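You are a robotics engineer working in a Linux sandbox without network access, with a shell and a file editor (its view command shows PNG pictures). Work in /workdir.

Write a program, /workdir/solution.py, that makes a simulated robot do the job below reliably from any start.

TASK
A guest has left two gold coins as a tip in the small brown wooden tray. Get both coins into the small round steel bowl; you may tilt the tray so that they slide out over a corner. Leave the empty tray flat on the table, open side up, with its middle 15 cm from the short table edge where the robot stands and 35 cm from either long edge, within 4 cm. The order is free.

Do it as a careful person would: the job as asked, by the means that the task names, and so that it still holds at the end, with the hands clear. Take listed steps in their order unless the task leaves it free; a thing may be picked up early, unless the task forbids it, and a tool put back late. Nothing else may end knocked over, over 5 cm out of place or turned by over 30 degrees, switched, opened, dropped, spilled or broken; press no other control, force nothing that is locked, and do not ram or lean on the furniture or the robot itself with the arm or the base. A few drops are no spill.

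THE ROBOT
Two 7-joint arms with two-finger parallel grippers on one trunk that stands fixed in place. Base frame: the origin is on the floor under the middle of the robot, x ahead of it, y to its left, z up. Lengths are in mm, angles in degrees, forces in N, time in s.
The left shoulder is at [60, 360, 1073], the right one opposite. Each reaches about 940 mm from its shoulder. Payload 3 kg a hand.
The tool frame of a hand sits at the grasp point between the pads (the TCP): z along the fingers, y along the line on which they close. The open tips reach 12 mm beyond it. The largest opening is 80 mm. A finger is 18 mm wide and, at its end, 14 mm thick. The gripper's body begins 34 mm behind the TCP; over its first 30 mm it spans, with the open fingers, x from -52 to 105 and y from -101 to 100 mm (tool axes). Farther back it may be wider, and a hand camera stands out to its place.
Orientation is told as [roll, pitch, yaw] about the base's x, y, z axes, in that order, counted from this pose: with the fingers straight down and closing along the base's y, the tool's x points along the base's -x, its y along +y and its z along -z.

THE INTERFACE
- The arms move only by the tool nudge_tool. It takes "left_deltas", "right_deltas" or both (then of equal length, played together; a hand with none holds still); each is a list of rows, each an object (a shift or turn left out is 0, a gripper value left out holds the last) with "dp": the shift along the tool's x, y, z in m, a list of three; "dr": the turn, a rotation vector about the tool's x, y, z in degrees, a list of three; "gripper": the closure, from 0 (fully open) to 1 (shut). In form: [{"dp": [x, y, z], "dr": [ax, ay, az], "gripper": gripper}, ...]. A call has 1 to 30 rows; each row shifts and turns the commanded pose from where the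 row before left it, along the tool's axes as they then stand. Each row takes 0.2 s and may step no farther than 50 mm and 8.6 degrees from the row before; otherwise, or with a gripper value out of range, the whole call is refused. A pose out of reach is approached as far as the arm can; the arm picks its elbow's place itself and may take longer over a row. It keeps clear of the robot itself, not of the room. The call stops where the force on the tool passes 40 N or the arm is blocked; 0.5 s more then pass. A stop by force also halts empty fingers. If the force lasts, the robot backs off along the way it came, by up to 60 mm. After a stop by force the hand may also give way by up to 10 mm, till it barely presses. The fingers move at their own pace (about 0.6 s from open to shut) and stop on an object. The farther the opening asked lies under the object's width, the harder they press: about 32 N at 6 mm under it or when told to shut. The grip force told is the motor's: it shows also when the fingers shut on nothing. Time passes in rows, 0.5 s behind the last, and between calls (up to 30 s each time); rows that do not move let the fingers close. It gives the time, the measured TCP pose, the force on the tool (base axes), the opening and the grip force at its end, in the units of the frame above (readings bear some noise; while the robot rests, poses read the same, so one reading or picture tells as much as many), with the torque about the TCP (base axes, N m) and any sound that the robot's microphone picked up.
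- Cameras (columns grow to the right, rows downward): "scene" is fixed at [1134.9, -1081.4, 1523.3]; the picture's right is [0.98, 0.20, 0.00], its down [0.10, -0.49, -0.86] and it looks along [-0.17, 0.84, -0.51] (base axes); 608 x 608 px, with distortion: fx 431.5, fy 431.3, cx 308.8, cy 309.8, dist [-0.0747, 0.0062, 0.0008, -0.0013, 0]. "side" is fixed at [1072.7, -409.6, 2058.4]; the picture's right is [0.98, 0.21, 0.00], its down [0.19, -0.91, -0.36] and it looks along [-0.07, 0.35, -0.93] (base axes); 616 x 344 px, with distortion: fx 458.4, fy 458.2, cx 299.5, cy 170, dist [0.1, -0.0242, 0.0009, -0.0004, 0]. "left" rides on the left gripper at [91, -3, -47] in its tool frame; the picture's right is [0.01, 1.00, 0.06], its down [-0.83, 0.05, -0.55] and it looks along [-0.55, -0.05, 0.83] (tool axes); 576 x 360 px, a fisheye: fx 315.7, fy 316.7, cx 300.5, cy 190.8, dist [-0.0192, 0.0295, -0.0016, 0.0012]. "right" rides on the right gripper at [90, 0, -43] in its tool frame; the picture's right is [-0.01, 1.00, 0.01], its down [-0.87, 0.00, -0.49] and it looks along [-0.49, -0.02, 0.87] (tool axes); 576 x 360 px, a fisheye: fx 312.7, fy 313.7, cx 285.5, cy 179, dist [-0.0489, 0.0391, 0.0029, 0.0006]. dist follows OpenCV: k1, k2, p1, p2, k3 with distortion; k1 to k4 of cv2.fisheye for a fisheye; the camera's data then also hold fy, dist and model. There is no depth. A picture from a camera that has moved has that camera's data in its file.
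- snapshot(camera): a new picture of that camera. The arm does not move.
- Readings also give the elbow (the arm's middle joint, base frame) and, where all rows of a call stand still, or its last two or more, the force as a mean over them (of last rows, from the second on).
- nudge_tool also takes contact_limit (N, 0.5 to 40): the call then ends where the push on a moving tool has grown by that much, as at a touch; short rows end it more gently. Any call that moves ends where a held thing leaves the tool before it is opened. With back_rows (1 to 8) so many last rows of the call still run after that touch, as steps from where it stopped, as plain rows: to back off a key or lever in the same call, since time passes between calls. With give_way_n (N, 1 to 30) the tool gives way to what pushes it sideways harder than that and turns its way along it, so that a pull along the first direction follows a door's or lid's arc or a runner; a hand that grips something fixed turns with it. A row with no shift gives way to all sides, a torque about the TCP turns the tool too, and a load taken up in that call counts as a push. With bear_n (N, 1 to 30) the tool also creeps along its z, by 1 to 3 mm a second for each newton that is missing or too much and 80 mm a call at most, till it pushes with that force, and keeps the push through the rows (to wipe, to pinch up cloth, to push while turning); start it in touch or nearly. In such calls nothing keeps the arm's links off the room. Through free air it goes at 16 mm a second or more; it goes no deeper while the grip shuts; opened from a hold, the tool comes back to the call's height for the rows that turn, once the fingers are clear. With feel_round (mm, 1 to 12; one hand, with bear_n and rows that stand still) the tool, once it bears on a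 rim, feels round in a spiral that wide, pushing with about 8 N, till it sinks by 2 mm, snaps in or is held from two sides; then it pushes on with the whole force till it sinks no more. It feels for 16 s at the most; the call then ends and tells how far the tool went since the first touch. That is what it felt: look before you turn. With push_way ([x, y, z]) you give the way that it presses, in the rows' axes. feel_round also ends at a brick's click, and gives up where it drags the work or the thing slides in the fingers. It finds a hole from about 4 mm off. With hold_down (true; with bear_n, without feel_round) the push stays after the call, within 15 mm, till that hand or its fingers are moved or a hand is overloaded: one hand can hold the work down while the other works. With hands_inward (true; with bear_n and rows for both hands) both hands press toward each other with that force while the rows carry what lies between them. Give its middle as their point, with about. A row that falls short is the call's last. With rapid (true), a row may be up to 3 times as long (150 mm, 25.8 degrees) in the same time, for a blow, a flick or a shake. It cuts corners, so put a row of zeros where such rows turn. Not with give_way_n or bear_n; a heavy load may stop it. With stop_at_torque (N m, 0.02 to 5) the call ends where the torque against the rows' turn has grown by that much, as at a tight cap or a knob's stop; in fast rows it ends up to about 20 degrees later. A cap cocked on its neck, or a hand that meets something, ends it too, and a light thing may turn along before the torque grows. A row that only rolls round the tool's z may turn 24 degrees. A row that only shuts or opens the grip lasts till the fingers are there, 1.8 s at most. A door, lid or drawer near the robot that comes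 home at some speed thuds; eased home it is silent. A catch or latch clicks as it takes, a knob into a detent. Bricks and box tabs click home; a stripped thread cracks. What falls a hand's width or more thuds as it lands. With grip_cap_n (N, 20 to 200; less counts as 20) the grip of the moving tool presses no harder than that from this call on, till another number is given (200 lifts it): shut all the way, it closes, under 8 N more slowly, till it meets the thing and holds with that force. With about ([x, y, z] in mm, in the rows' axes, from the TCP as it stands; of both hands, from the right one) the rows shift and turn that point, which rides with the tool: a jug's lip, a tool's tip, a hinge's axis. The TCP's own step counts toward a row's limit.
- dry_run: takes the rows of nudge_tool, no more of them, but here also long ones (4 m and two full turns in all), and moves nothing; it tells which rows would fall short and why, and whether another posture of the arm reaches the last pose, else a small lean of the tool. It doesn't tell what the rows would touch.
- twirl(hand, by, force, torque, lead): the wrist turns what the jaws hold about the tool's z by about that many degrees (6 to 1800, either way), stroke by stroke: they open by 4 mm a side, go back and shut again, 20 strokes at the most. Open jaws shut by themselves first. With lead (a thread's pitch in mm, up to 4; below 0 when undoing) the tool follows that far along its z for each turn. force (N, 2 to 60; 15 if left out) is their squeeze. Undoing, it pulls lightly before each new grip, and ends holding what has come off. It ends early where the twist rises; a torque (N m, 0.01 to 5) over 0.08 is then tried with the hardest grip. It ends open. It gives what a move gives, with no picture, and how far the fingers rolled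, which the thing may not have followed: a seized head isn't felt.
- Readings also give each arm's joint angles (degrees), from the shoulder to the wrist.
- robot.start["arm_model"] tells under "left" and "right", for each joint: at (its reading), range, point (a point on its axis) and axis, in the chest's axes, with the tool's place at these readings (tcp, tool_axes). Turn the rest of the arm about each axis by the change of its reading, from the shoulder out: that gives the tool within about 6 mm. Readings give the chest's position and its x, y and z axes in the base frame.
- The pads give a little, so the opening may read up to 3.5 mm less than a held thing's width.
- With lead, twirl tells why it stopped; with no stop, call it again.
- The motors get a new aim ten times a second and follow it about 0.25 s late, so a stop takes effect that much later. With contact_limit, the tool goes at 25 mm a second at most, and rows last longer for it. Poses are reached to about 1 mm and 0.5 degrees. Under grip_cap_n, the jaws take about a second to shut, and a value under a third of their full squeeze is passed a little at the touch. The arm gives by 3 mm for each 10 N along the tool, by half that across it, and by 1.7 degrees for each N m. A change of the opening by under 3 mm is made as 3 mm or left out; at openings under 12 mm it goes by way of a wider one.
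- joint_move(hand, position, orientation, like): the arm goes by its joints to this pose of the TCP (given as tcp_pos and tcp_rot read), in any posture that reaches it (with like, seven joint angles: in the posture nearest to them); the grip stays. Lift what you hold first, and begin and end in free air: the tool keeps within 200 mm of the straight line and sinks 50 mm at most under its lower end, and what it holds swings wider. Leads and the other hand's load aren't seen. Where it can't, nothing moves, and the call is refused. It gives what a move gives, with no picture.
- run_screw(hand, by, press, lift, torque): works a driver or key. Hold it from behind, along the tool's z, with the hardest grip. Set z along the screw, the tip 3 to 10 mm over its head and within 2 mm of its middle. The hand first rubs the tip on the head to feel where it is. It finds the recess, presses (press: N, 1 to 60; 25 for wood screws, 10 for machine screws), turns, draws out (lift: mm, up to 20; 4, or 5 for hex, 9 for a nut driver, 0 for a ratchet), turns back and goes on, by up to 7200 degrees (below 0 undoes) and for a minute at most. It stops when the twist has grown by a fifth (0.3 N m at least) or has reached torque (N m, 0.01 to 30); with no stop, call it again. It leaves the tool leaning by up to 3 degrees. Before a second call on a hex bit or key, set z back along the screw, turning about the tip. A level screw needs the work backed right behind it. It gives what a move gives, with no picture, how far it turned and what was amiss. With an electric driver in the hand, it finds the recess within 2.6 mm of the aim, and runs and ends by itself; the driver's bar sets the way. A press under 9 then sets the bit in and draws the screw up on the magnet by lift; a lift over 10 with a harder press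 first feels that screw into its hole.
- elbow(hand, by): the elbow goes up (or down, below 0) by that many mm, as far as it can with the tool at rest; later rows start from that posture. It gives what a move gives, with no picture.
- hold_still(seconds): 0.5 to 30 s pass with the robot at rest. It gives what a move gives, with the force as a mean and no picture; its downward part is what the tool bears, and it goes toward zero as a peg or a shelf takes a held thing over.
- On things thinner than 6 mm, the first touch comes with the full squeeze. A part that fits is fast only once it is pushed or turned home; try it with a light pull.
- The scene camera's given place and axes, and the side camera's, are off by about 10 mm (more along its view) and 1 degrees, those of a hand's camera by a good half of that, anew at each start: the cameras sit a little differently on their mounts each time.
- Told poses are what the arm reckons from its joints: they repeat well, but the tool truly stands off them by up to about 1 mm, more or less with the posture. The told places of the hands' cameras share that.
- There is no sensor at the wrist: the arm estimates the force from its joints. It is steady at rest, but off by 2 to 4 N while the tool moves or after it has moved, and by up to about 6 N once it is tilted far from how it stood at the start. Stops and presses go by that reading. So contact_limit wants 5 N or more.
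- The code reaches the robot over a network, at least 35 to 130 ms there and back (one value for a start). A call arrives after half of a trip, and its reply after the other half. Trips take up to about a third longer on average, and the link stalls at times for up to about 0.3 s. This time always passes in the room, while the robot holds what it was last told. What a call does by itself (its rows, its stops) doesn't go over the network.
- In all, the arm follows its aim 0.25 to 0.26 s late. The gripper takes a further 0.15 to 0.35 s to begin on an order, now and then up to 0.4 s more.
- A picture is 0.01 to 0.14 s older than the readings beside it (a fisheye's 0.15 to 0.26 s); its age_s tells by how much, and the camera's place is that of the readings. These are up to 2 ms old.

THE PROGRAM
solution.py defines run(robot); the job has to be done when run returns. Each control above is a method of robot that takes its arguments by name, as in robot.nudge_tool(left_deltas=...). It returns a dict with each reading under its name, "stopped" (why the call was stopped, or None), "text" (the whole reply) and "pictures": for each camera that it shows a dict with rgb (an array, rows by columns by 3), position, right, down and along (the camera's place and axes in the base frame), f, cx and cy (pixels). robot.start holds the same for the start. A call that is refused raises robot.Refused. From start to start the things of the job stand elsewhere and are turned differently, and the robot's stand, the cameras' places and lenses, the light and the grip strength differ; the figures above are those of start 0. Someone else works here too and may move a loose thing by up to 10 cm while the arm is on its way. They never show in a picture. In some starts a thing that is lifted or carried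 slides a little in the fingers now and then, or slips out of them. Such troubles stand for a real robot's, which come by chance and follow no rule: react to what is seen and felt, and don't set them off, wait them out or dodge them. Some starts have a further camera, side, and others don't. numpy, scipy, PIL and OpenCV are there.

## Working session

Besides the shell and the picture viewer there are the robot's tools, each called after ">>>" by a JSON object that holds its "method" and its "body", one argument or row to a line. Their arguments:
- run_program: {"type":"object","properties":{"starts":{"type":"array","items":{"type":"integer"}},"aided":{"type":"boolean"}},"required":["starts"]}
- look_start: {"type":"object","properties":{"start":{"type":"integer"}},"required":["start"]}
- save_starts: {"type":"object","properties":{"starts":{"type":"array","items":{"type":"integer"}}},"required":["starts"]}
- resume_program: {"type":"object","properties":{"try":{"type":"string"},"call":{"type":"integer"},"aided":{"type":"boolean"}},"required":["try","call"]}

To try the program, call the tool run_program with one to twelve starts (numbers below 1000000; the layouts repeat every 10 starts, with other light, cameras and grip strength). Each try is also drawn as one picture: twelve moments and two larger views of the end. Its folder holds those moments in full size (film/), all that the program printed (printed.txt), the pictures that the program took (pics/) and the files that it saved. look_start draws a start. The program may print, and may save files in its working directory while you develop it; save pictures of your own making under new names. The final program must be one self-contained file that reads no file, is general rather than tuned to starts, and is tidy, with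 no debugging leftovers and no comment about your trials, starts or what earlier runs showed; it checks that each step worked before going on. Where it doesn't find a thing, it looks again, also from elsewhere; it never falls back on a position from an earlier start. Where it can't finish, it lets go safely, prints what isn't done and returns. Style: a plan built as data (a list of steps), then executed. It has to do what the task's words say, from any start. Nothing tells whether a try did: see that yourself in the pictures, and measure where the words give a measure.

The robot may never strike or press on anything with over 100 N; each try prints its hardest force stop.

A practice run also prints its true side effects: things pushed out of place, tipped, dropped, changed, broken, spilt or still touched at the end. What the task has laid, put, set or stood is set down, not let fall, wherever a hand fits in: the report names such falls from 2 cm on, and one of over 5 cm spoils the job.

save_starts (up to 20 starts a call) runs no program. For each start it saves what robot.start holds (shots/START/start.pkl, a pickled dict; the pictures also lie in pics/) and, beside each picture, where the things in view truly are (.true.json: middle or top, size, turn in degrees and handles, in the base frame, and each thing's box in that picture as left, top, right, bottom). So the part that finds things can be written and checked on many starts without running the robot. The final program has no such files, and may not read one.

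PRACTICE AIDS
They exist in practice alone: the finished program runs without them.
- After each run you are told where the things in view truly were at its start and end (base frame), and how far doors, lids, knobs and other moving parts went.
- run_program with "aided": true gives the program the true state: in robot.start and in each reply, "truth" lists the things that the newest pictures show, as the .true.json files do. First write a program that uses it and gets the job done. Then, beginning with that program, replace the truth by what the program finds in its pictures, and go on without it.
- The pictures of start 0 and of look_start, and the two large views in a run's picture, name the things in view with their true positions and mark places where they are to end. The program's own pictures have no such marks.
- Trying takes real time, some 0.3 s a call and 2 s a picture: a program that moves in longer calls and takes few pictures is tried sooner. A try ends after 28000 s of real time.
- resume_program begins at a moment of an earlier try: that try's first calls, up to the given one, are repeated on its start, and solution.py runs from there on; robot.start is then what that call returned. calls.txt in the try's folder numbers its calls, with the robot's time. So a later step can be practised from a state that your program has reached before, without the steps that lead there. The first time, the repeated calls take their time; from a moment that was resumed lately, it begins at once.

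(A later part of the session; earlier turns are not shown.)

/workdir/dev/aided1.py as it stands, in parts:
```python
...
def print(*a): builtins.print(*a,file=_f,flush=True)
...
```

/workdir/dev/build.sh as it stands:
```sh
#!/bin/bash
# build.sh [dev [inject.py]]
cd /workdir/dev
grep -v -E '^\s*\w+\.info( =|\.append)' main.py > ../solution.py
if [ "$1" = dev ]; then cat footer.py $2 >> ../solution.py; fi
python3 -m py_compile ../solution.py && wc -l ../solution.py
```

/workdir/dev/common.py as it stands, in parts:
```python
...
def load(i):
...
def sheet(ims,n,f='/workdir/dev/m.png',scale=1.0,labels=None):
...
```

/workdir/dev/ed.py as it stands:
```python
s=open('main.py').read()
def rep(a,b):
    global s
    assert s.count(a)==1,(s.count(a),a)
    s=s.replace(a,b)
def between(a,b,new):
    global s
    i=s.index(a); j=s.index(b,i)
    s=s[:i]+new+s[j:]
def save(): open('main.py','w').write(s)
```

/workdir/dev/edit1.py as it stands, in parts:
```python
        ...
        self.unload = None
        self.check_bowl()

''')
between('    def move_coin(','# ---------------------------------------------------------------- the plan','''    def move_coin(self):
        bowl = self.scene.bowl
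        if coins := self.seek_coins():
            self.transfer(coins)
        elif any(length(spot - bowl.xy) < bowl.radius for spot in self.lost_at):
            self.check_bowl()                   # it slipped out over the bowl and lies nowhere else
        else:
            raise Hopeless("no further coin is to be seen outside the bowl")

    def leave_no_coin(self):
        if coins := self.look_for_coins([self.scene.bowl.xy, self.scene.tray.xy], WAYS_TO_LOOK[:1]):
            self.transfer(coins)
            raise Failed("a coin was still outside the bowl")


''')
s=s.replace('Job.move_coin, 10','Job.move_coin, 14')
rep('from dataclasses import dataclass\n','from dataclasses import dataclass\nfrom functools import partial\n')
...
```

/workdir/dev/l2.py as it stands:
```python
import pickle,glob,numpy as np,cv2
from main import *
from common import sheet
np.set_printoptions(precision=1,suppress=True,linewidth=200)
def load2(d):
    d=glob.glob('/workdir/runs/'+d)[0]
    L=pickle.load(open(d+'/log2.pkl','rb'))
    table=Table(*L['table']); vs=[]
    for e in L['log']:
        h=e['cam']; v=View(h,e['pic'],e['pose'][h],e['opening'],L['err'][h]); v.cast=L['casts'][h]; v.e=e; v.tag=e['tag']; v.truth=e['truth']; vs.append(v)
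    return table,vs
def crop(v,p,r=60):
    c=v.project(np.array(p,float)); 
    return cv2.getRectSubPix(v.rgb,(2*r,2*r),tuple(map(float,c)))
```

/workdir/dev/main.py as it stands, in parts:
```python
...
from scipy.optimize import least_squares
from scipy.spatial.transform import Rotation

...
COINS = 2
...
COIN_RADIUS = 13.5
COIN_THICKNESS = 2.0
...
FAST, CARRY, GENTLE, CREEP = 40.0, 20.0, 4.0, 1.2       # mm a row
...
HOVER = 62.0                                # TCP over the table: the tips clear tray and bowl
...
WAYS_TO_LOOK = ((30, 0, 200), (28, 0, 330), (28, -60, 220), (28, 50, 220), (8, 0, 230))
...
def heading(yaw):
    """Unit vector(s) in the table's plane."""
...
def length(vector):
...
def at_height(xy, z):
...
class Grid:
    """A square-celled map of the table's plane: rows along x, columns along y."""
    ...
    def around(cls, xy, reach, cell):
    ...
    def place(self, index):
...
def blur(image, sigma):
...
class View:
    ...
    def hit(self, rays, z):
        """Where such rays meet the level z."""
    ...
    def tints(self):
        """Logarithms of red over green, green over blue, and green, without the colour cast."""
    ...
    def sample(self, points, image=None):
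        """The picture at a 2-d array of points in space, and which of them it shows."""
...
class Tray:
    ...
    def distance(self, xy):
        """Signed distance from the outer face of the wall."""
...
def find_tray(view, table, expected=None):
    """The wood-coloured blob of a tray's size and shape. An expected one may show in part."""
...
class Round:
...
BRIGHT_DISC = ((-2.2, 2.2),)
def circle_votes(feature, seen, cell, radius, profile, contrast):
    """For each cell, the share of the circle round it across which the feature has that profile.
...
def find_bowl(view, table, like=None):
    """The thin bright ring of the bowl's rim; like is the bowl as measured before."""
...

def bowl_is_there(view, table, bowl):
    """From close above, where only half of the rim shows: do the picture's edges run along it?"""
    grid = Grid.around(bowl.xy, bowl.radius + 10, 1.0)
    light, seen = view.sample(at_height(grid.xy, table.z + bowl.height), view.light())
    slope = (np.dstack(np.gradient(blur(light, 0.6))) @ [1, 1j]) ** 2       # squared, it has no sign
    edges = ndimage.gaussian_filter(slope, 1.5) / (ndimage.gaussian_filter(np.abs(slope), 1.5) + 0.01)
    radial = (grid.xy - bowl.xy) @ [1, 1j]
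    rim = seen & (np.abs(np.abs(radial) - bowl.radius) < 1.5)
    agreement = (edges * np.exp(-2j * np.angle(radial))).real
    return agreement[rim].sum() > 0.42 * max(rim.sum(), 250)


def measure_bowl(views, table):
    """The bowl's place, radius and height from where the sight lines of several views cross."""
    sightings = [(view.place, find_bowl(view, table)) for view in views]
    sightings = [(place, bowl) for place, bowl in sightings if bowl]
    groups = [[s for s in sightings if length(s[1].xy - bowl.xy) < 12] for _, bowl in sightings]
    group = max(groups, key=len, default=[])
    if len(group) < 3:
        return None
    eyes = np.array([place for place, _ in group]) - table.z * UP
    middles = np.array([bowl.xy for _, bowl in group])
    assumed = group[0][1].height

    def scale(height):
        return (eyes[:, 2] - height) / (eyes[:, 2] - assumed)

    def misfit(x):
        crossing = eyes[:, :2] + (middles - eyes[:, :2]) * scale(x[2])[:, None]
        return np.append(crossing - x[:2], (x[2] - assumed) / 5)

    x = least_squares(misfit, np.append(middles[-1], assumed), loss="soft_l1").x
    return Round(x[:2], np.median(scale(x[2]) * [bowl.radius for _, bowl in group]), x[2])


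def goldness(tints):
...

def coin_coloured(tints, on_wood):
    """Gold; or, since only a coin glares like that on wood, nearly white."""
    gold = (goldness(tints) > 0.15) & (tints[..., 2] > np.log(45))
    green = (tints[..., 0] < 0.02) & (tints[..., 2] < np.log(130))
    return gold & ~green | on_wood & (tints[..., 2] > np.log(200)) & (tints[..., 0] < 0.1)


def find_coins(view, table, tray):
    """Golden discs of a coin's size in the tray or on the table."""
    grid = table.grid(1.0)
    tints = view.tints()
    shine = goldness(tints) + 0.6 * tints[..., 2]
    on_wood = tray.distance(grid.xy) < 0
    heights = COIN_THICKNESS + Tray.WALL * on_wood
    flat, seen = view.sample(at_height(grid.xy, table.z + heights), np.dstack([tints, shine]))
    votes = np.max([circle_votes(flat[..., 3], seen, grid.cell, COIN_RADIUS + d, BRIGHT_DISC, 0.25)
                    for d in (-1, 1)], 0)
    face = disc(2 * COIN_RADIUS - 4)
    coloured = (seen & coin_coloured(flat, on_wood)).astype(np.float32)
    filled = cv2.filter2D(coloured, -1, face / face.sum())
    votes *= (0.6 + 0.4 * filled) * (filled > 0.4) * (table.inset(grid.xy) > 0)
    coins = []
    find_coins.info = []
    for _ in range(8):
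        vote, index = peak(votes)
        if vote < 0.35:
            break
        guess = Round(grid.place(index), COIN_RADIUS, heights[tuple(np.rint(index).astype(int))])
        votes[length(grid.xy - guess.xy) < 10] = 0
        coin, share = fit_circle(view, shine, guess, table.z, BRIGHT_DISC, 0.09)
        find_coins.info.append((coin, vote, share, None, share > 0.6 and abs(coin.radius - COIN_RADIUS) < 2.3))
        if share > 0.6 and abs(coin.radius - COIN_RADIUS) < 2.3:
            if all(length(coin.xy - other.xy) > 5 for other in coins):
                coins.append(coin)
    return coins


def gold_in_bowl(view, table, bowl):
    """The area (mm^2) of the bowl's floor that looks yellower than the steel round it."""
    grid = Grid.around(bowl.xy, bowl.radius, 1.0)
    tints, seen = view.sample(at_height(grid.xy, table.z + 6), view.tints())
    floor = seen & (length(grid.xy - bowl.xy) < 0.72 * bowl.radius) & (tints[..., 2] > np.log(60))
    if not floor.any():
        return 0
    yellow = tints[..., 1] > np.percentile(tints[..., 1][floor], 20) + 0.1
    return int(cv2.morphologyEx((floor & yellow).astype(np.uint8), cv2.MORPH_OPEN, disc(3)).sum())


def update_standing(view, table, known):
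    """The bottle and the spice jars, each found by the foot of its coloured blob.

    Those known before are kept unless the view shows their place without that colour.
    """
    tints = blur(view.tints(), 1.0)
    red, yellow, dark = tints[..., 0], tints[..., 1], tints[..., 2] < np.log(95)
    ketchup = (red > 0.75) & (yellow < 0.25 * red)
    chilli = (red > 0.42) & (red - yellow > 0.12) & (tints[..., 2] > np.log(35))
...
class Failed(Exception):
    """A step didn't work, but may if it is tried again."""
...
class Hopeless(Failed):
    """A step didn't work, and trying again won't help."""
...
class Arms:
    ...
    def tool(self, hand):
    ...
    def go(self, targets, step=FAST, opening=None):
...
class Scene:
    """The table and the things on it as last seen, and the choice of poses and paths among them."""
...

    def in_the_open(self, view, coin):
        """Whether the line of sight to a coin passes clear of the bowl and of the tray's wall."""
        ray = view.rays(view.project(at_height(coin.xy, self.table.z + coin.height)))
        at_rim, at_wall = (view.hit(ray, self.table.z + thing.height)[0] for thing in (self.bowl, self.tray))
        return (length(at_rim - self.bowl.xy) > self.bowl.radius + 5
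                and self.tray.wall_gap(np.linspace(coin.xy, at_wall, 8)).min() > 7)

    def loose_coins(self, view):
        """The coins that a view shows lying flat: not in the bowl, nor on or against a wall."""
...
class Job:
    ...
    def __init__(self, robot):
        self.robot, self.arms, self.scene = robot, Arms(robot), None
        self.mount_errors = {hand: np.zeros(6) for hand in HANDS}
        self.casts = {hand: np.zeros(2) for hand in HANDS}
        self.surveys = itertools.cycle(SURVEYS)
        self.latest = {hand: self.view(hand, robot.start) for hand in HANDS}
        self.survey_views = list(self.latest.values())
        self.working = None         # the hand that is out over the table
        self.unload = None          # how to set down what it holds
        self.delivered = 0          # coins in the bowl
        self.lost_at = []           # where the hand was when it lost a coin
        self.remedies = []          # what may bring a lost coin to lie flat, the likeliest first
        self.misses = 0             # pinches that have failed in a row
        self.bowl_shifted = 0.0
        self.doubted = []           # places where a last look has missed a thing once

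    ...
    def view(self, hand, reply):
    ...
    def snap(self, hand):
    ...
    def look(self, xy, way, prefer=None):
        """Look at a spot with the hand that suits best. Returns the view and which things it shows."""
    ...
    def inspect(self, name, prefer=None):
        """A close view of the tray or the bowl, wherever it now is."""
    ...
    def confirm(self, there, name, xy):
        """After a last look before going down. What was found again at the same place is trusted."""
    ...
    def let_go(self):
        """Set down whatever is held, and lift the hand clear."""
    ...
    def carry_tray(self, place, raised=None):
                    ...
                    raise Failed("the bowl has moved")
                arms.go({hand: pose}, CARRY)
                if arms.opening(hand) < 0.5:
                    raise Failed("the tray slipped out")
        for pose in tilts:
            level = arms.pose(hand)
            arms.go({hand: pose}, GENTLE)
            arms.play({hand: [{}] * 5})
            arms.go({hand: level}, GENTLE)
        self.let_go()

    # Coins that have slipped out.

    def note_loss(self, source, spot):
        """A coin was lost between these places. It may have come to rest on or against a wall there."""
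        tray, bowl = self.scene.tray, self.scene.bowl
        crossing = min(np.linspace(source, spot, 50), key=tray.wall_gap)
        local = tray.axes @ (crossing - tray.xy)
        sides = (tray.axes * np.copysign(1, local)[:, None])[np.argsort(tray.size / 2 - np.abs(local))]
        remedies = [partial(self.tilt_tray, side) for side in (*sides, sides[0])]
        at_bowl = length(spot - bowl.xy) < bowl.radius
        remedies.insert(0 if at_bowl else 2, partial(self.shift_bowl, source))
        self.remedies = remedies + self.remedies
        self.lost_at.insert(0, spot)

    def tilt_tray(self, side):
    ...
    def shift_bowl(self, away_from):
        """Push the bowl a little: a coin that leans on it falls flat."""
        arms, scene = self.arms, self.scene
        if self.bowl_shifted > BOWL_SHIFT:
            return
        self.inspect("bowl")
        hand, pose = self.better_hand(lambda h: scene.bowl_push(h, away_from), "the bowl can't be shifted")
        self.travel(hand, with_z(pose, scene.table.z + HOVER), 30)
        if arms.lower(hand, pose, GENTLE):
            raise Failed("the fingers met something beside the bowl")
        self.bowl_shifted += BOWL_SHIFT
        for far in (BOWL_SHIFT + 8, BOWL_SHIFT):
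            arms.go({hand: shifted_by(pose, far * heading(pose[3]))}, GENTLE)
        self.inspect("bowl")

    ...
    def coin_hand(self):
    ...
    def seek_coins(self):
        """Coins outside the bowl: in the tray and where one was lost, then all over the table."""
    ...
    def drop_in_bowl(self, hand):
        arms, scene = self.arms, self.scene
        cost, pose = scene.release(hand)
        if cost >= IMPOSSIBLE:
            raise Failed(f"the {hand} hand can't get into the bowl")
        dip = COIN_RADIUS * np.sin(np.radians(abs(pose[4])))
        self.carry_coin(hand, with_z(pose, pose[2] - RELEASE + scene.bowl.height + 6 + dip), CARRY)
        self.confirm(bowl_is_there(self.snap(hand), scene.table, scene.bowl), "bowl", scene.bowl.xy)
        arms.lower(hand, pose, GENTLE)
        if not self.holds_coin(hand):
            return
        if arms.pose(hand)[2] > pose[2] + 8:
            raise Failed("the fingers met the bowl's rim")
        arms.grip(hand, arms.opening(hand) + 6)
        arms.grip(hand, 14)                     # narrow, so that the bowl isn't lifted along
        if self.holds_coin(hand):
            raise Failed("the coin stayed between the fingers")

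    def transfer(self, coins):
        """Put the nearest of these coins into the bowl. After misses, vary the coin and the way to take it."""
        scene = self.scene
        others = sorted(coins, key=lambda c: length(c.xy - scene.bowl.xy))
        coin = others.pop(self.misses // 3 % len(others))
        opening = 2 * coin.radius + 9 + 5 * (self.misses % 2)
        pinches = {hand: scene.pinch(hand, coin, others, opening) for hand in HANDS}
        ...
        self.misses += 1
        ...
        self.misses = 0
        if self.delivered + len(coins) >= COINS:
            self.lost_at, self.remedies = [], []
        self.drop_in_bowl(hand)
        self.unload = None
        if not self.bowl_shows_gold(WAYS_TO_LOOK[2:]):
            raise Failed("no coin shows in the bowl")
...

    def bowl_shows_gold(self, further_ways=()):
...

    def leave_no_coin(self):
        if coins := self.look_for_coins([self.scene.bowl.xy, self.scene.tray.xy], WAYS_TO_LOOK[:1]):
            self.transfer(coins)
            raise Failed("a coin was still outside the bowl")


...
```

View /workdir/dev/m.png

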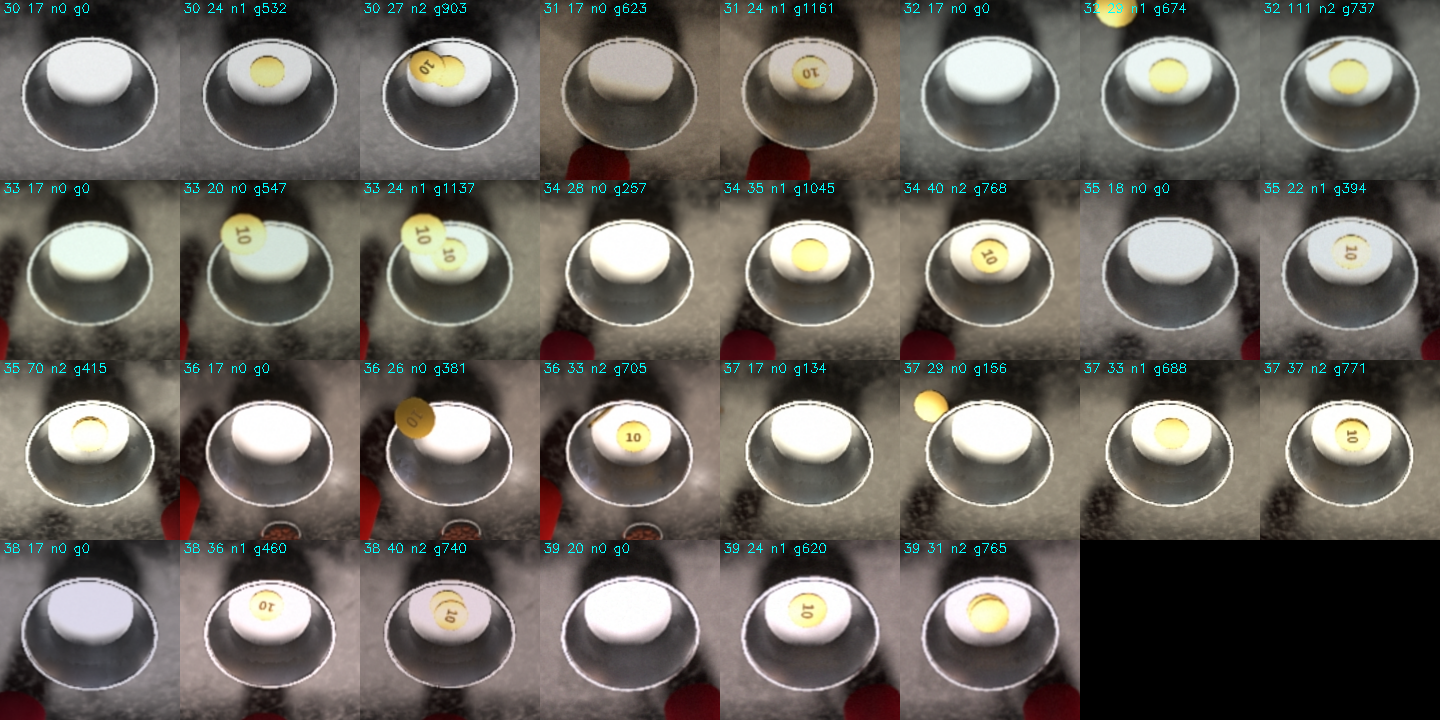

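```bash
cd /workdir/dev && nproc; cat > mkset.py <<'E'
# collect distinct look views with their scene state
from l2 import *
import sys,os
from multiprocessing import Pool
def one(d):
    d=os.path.basename(d)
    f=f'/workdir/dev/set/{d}.pkl'
    if os.path.exists(f): return
    try: t,vs=load2(d)
    except Exception as e: print(d,e); return
    sc=Scene(None,t,None,measure_bowl(vs[:10],t)); out=[]; keys=set()
    for i,v in enumerate(vs[:90]):
        if 'look' in v.tag or i<10:
            tr=find_tray(v,t); b=find_bowl(v,t,sc.bowl)
            sc.tray=tr or sc.tray; sc.bowl=b or sc.bowl
        else: tr=b=None
        if i>=10 and ('look' in v.tag or 'take_coin' in v.tag):
            out.append((i,sc.tray,sc.bowl,bool(tr),bool(b)))
    pickle.dump(out,open(f,'wb'))
os.makedirs('set',exist_ok=True)
cv2.setNumThreads(1)
with Pool(4) as p: p.map(one,sorted(glob.glob('/workdir/runs/0*'+'/log2.pkl')) and [os.path.dirname(x) for x in sorted(glob.glob('/workdir/runs/0*/log2.pkl'))],1)
E
time OMP_NUM_THREADS=1 python3 mkset.py; ls set | wc -l
```

```text
2
34
real	1m57.049s
user	3m30.662s
sys	0m18.365s
```

```bash
cd /workdir/dev && cat >> l2.py <<'E'
import os
def states(pat):
    for f in sorted(glob.glob(f'/workdir/dev/set/{pat}.pkl')):
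        d=os.path.basename(f)[:-4]
        t,vs=load2(d)
        for i,tray,bowl,st,sb in pickle.load(open(f,'rb')):
            yield d,i,vs[i],Scene(None,t,tray,bowl),st,sb
E
cat > t_c2.py <<'E'
from l2 import *
import sys
ims=[];lab=[]; seenk=set(); n=m=0
for d,i,v,sc,st,sb in states(sys.argv[1]):
    if d in('006_start1','006_start8','009_start34') or 'look' not in v.tag or 'coin' not in v.truth: continue
    aim=v.hit(np.array([[0,0,1.]]),sc.table.z)[0]
    true=[Round(np.array(c['centre'][:2]),13.5,c['centre'][2]-sc.table.z+1) for c in v.truth['coin'] if c['tilt']%178<3 and c['centre'][2]<sc.table.z+10]
    want=[c for c in true if sc.in_the_open(v,c) and length(c.xy-aim)<90]
    key=(d,tuple((aim/30).round()),tuple(tuple((c.xy/8).round()) for c in want),round(v.place[2]/50))
    if not want or key in seenk: continue
    seenk.add(key)
    got=sc.loose_coins(v)
    for c in got:
        if min(length(c.xy-x['centre'][:2]) for x in v.truth['coin'])>5: print('FALSE',d,i,c)
    for c in want:
        n+=1
        inf=[(round(x[0].radius,1),round(x[1],2),round(x[2],2)) for x in find_coins.info if length(x[0].xy-c.xy)<5]
        if not any(length(c.xy-g.xy)<5 for g in got) or inf[0][2]<0.7:
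            m+=1; print('miss',d,i,c.xy,np.array(inf[:1])*[1,10,10] if inf else '')
            ims.append(crop(v,at_height(c.xy,sc.table.z+5),50)); lab.append(f'{d[:3]}_{d[9:]} {i}')
print(n,m)
if ims: sheet(ims,8,scale=1.7,labels=lab)
E
time python3 t_c2.py '*'
```

```text
miss 006_start10 27 [672.  54.] [[13.1  5.8  6. ]]
miss 006_start10 29 [685.  57.] 
miss 006_start2 32 [754. 155.] 
miss 006_start2 38 [757. 156.] 
miss 006_start2 47 [742. 156.] 
miss 006_start2 51 [739. 182.] [[14.5  7.6  6.7]]
miss 008_start24 45 [683. -19.] 
miss 009_start31 10 [ 734. -224.] 
miss 009_start31 16 [632. -23.] 
miss 009_start31 21 [632. -23.] 
340 10
real	1m4.885s
user	1m3.795s
sys	0m1.540s
```

View /workdir/dev/m.png

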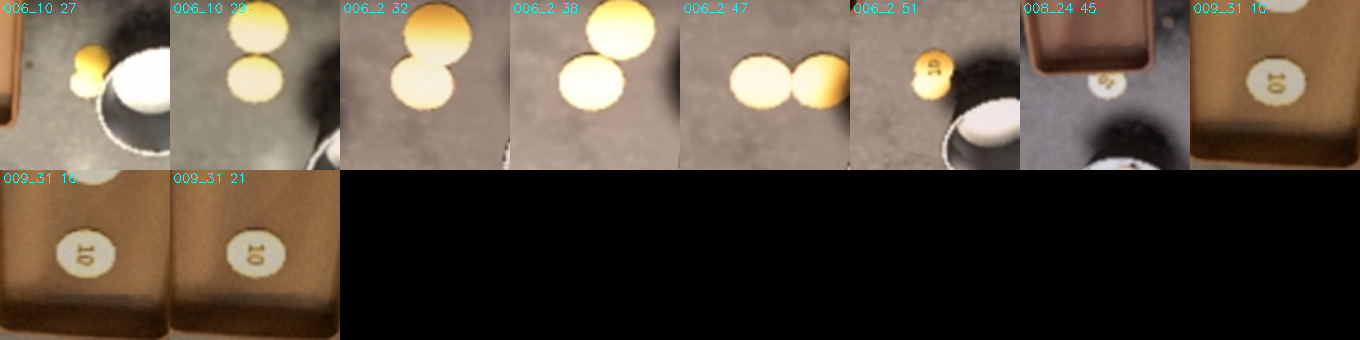

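```bash
cd /workdir/dev && cat > edit3.py <<'E'
from ed import *
between('def bowl_is_there(','def measure_bowl(','''def outline_score(view, xy, z, radius, reach):
    """How well (up to 1) the picture's edges run along a circle whose middle is within reach of xy."""
    grid = Grid.around(xy, radius + reach + 6, 0.75)
    colours, seen = view.sample(at_height(grid.xy, z))
    down, across = np.gradient(blur(np.log(colours + 10), 0.8), grid.cell, axis=(0, 1))
    slope = np.mean((down + 1j * across) ** 2, -1)          # squared, a direction has no sign
    edges = seen * ndimage.gaussian_filter(slope, 2) / (ndimage.gaussian_filter(np.abs(slope), 2) + 0.001)
    radial = Grid.around((0, 0), grid.cell * round(radius / grid.cell + 3), grid.cell).xy @ [1, 1j]
    ring = np.abs(np.abs(radial) - radius) < 1.2
    agreement = fftconvolve(edges, ring * np.exp(-2j * np.angle(radial)), "same").real
    score = agreement / np.maximum(fftconvolve(seen, ring.astype(float), "same"), 0.4 * ring.sum())
    return score[length(grid.xy - xy) <= reach].max()


''')
between('def gold_in_bowl(','def update_standing(','')
between('def coin_coloured(','def find_coins(','''def coin_coloured(tints):
    """Gold, or glaring as white as the picture gets."""
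    red, bright = tints[..., 0], tints[..., 2]
    gold = (goldness(tints) > 0.15) & (bright > np.log(45))
    green = (red < 0.02) & (bright < np.log(130))
    return gold & ~green | (bright > np.percentile(bright, 99.9) - 0.2) & (red < 0.1)


''')
between('    on_wood = tray.distance(grid.xy) < 0','    votes = np.max([circle_votes','''    heights = COIN_THICKNESS + Tray.WALL * (tray.distance(grid.xy) < 0)
    flat, seen = view.sample(at_height(grid.xy, table.z + heights), np.dstack([shine, coin_coloured(tints)]))
''')
rep('circle_votes(flat[..., 3]','circle_votes(flat[..., 0]')
rep('''    coloured = (seen & coin_coloured(flat, on_wood)).astype(np.float32)
    filled = cv2.filter2D(coloured, -1, face / face.sum())''','''    filled = cv2.filter2D(seen * flat[..., 1], -1, face / face.sum())''')
rep('from scipy.spatial','from scipy.signal import fftconvolve\nfrom scipy.spatial')
rep('''        self.confirm(bowl_is_there(self.snap(hand), scene.table, scene.bowl), "bowl", scene.bowl.xy)
''','''        self.confirm(scene.shows_rim(self.snap(hand)), "bowl", scene.bowl.xy)
''')
rep('''    def in_the_open(''','''    def shows_rim(self, view):
        """From close above, where only half of it shows: is the bowl's rim where it was?"""
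        return outline_score(view, self.bowl.xy, self.table.z + self.bowl.height, self.bowl.radius, 1) > 0.55

    def shows_coin_in_bowl(self, view):
        return outline_score(view, self.bowl.xy, self.table.z + 6, COIN_RADIUS, 0.35 * self.bowl.radius) > 0.55

    def in_the_open(''')
between('        if not self.bowl_shows_gold(','    def leave_no_coin(','''        self.check_bowl()
        self.delivered += 1

    def check_bowl(self):
        further = (self.look(self.scene.bowl.xy, way)[0] for way in reversed(WAYS_TO_LOOK))
        if not any(map(self.scene.shows_coin_in_bowl, itertools.chain([self.inspect("bowl")], further))):
            raise Failed("no coin shows in the bowl")

    def fill_bowl(self):
        self.inspect("bowl", self.coin_hand())
        while self.delivered < COINS:
            if coins := self.seek_coins():
                self.transfer(coins)
            elif self.lost_over_bowl:
                self.check_bowl()               # it lies nowhere else, so it has fallen in
                return
            else:
                raise Hopeless("no further coin is to be seen outside the bowl")

''')
rep('''        self.remedies = remedies + self.remedies
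''','''        self.remedies = remedies + self.remedies
        self.lost_over_bowl |= at_bowl
''')
rep('at_bowl = length(spot - bowl.xy) < bowl.radius','at_bowl = bool(length(spot - bowl.xy) < bowl.radius)')
rep('''            self.lost_at, self.remedies = [], []
''','''            self.lost_at, self.lost_over_bowl, self.remedies = [], False, []
''')
rep('''        self.remedies = []     ''','''        self.lost_over_bowl = False
        self.remedies = []     ''')
rep('scene.table.z + HOVER), 30)','scene.table.z + HOVER), 18)')
rep('WAYS_TO_LOOK[:1]):\n            self.transfer','WAYS_TO_LOOK[::4]):\n            self.transfer')
save()
E
python3 edit3.py; cat > t_g2.py <<'E'
from l2 import *
import sys
rim=[];pos=[];neg=[];off=[]
for d,i,v,sc,st,sb in states(sys.argv[1]):
    if d in('006_start1','006_start8','009_start34') or 'coin' not in v.truth: continue
    b=sc.bowl;t=sc.table
    aim=v.hit(np.array([[0,0,1.]]),t.z)[0]
    if sb and length(aim-b.xy)<100:
        ds=[(length(c['centre'][:2]-b.xy)) for c in v.truth['coin']]
        s=outline_score(v,b.xy,t.z+6,COIN_RADIUS,0.35*b.radius)
        if min(ds)<15: pos.append((round(s,2),d,i,int(v.place[2]-t.z)))
        elif min(ds)>42: neg.append((round(s,2),d,i))
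print(len(pos),np.percentile([p[0] for p in pos],[0,5,10,25,50,90])*100,sorted(pos)[:8]); print(len(neg),np.percentile([p[0] for p in neg],[50,90,99,100])*100,sorted(neg)[-5:])
for f in sorted(glob.glob('/workdir/runs/00[589]*/log2.pkl')):
    t,vs=load2(f.split('/')[-2])
    for v in vs:
        if 'drop_in_bowl' in v.tag:
            xy=np.array(v.truth['small steel bowl'][0]['centre'][:2])
            if length(xy-v.tool[0][:2])>12: continue
            rim.append(outline_score(v,xy,t.z+37,42,1)); off.append(max(outline_score(v,xy+10*w,t.z+37,42,1) for w in heading(np.arange(0,360,45))))
print(np.sort(rim)*100,np.sort(off)*100)
E
python3 t_g2.py '*' & python3 t_c2.py '*'; wait
```

```text
191 [29. 33. 36. 42. 53. 74.] [(np.float64(0.29), '008_start25', 74, 329), (np.float64(0.31), '008_start25', 53, 329), (np.float64(0.32), '005_start4', 35, 199), (np.float64(0.32), '008_start25', 73, 330), (np.float64(0.32), '009_start33', 24, 200), (np.float64(0.32), '009_start35', 30, 199), (np.float64(0.33), '008_start25', 54, 330), (np.float64(0.33), '008_start28', 27, 200)]
146 [31.5 42.  45.  47. ] [(np.float64(0.44), '008_start28', 20), (np.float64(0.44), '008_start28', 24), (np.float64(0.45), '008_start25', 23), (np.float64(0.45), '009_start39', 18), (np.float64(0.47), '006_start10', 29)]
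[70.3 71.5 71.9 73.2 74.9 75.3 76.7 77.1 77.3 78.4 79.1 79.3 80.2 81.2 82.3 83.6 84.3 86.2 86.4 87.9 87.9 89.2 89.5 89.9 90.3 90.4 90.5 90.5 90.8 90.9 91.  91.3 91.3 91.4 91.6 91.6 91.7 92.1 92.2
 92.9 93.8] [29.6 30.6 32.4 33.8 33.9 35.  35.4 35.9 36.3 37.4 37.6 38.1 38.3 38.5 39.9 40.7 42.  42.2 42.2 42.4 42.4 44.5 44.7 45.3 46.3 46.8 46.9 47.  47.6 47.7 48.1 48.2 48.7 49.1 49.8 52.9 53.  53.2 56.3
 60.8 70. ]
miss 006_start10 27 [672.  54.] [[13.1  7.5  6.1]]
FALSE 006_start2 51 Round(xy=array([727.6, 180.9]), radius=np.float64(14.840222721267462), height=np.float64(2.0))
miss 006_start2 51 [739. 182.] [[14.5  7.6  6.7]]
340 2
```

```bash
cd /workdir/dev && cat > mkb.py <<'E'
from l2 import *
out=[];keys=set()
for d,i,v,sc,st,sb in states('*'):
    if d in('006_start1','006_start8','009_start34') or 'coin' not in v.truth: continue
    b=sc.bowl;t=sc.table
    aim=v.hit(np.array([[0,0,1.]]),t.z)[0]
    if sb and length(aim-b.xy)<100:
        ds=np.array([(length(c['centre'][:2]-b.xy)) for c in v.truth['coin']])
        if 15<min(ds)<42: continue
        key=(d,sum(ds<15),tuple((v.place/40).round()))
        if key in keys: continue
        keys.add(key); v.e=None
        out.append((d,i,sum(ds<15),v,t,b))
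pickle.dump(out,open('bset.pkl','wb')); print(len(out))
ims=[];lab=[]
sc=[(outline_score(v,b.xy,t.z+6,COIN_RADIUS,0.35*b.radius),k) for k,(d,i,n,v,t,b) in enumerate(out)]
sel=[x for x in sorted(sc) if out[x[1]][2]][:24]+[x for x in sorted(sc)[::-1] if not out[x[1]][2]][:8]
for s,k in sel:
    d,i,n,v,t,b=out[k]
    ims.append(v.sample(at_height(Grid.around(b.xy,40,0.5).xy,t.z+6))[0]); lab.append(f'{d[-2:]} {i} n{n} {s:.2f}')
sheet(ims,8,labels=lab)
E
python3 mkb.py
```

```text
167
```

View /workdir/dev/m.png

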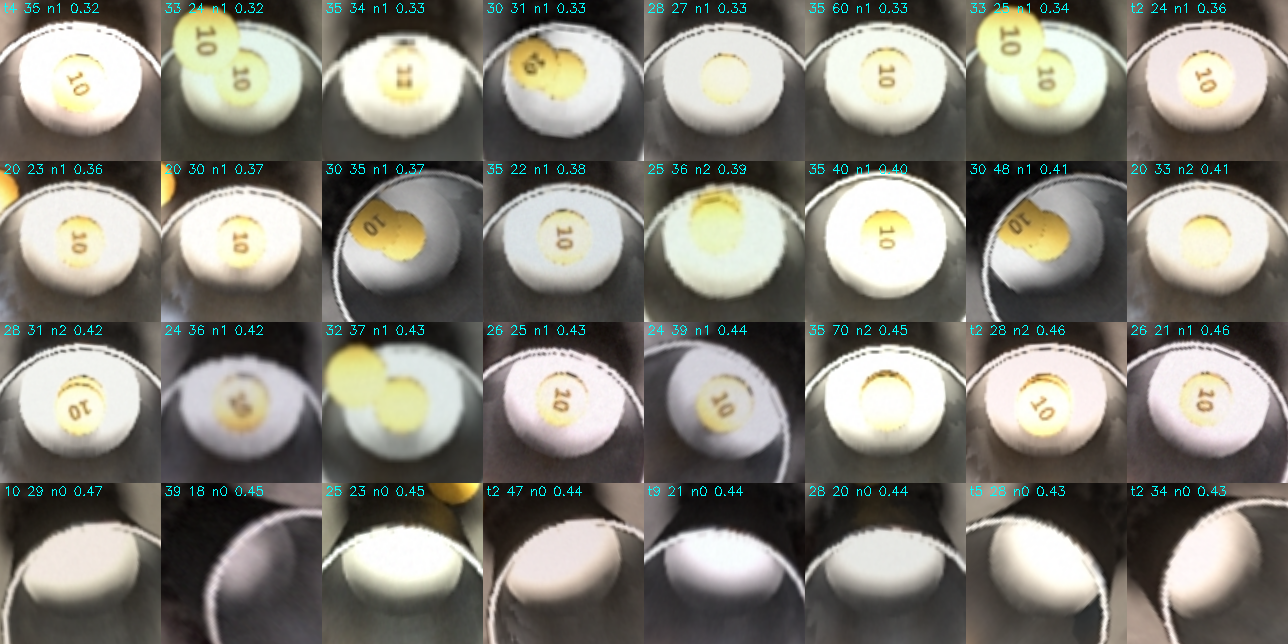

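```bash
cd /workdir/dev && cat > t_g3.py <<'E'
from l2 import *
out=pickle.load(open('bset.pkl','rb'))
def a(v,t,b,c,prof=BRIGHT_DISC):
    g=Grid.around(b.xy,b.radius,1.0); tints,seen=v.sample(at_height(g.xy,t.z+6),v.tints())
    return circle_votes(tints[...,1],seen,1.0,COIN_RADIUS,prof,c)[length(g.xy-b.xy)<0.4*b.radius].max()
def bb(v,t,b,k,thr):
    g=Grid.around(b.xy,b.radius,1.0); tints,seen=v.sample(at_height(g.xy,t.z+6),v.tints())
    floor=seen&(length(g.xy-b.xy)<0.6*b.radius)
    bright=floor&(tints[...,2]>np.percentile(tints[...,2][floor],80)-k)
    return np.sum(bright&(tints[...,1]>np.percentile(tints[...,1][floor],25)+thr))/1000
def cc(v,t,b,thr):
    g=Grid.around(b.xy,b.radius,1.0); tints,seen=v.sample(at_height(g.xy,t.z+6),v.tints())
    r=length(g.xy-b.xy)/b.radius
    floor=seen&(r<0.6)&(tints[...,2]>np.log(60))
    return np.sum(floor&(tints[...,1]>np.median(tints[...,1][seen&(r<1)])+thr))/1000
for name,f in dict(a05=lambda *x:a(*x,0.05),a10=lambda *x:a(*x,0.1),a10w=lambda *x:a(*x,0.1,((-3,4),)),b1=lambda *x:bb(*x,0.2,0.1),b2=lambda *x:bb(*x,0.3,0.18),c1=lambda *x:cc(*x,0.1),c15=lambda *x:cc(*x,0.15)).items():
    s=np.array([f(v,t,b) for d,i,n,v,t,b in out])*100; n=np.array([o[2] for o in out])>0
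    print(name,np.sort(s[n])[:8],np.sort(s[~n])[-6:])
E
python3 t_g3.py
```

```text
a05 [58.7 68.6 69.1 75.9 78.9 82.3 83.3 84.2] [29.5 31.5 32.4 34.3 35.5 45. ]
a10 [53.9 59.3 59.9 63.5 67.6 72.2 72.9 73.4] [18.3 19.2 19.9 21.5 27.1 31.7]
a10w [55.4 63.6 66.5 75.4 78.4 78.5 80.7 82.2] [22.9 25.5 25.7 27.9 28.8 43. ]
b1 [20.9 21.8 24.5 24.6 25.9 26.1 27.3 28.1] [13.  13.6 15.6 16.8 18.1 23. ]
b2 [ 6.6  8.8 11.7 12.8 13.1 14.6 15.  20. ] [0. 0. 0. 0. 0. 0.]
c1 [14.3 15.4 15.4 20.  20.3 22.  24.5 24.9] [0.  0.  0.1 0.4 0.4 3.9]
c15 [ 7.7  9.7 10.6 11.8 12.6 12.8 14.5 15.1] [0.  0.  0.  0.  0.2 2.6]
```

```bash
cd /workdir/dev && cat > edit4.py <<'E'
from ed import *
between('def outline_score(','def measure_bowl(','''def shows_rim(view, table, bowl):
    """From close above, where only half of the rim shows: do the picture's edges run along it?"""
    grid = Grid.around(bowl.xy, bowl.radius + 10, 1.0)
    light, seen = view.sample(at_height(grid.xy, table.z + bowl.height), view.light())
    slope = (np.dstack(np.gradient(blur(light, 0.6))) @ [1, 1j]) ** 2       # squared, it has no sign
    edges = ndimage.gaussian_filter(slope, 1.5) / (ndimage.gaussian_filter(np.abs(slope), 1.5) + 0.01)
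    radial = (grid.xy - bowl.xy) @ [1, 1j]
    rim = seen & (np.abs(np.abs(radial) - bowl.radius) < 1.5)
    agreement = (edges * np.exp(-2j * np.angle(radial))).real
    return agreement[rim].sum() > 0.42 * max(rim.sum(), 250)


''')
rep('''def update_standing(''','''def shows_coin_in_bowl(view, table, bowl):
    """Whether a disc of a coin's size on the bowl's floor is yellower than the steel round it."""
    grid = Grid.around(bowl.xy, bowl.radius, 1.0)
    tints, seen = view.sample(at_height(grid.xy, table.z + 6), view.tints())
    votes = circle_votes(tints[..., 1], seen, grid.cell, COIN_RADIUS, BRIGHT_DISC, 0.1)
    return votes[length(grid.xy - bowl.xy) < 0.4 * bowl.radius].max() > 0.43


def update_standing(''')
between('    def shows_rim(self','    def in_the_open(','')
rep('scene.shows_rim(self.snap(hand))','shows_rim(self.snap(hand), scene.table, scene.bowl)')
rep('from scipy.signal import fftconvolve\n','')
between('    def check_bowl(','    def fill_bowl(','''    def check_bowl(self):
        scene = self.scene
        views = itertools.chain([self.inspect("bowl")], (self.look(scene.bowl.xy, way)[0] for way in WAYS_TO_LOOK[:0:-1]))
        if not any(shows_coin_in_bowl(view, scene.table, scene.bowl) for view in views):
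            raise Failed("no coin shows in the bowl")

''')
rep('''            arms.go({hand: level}, GENTLE)
        self.let_go()
''','''            arms.go({hand: level}, GENTLE)
        self.let_go()
        scene.tray = place
''')
save()
E
python3 edit4.py && ./build.sh dev inj_slip.py
```

```text
1444 ../solution.py
```

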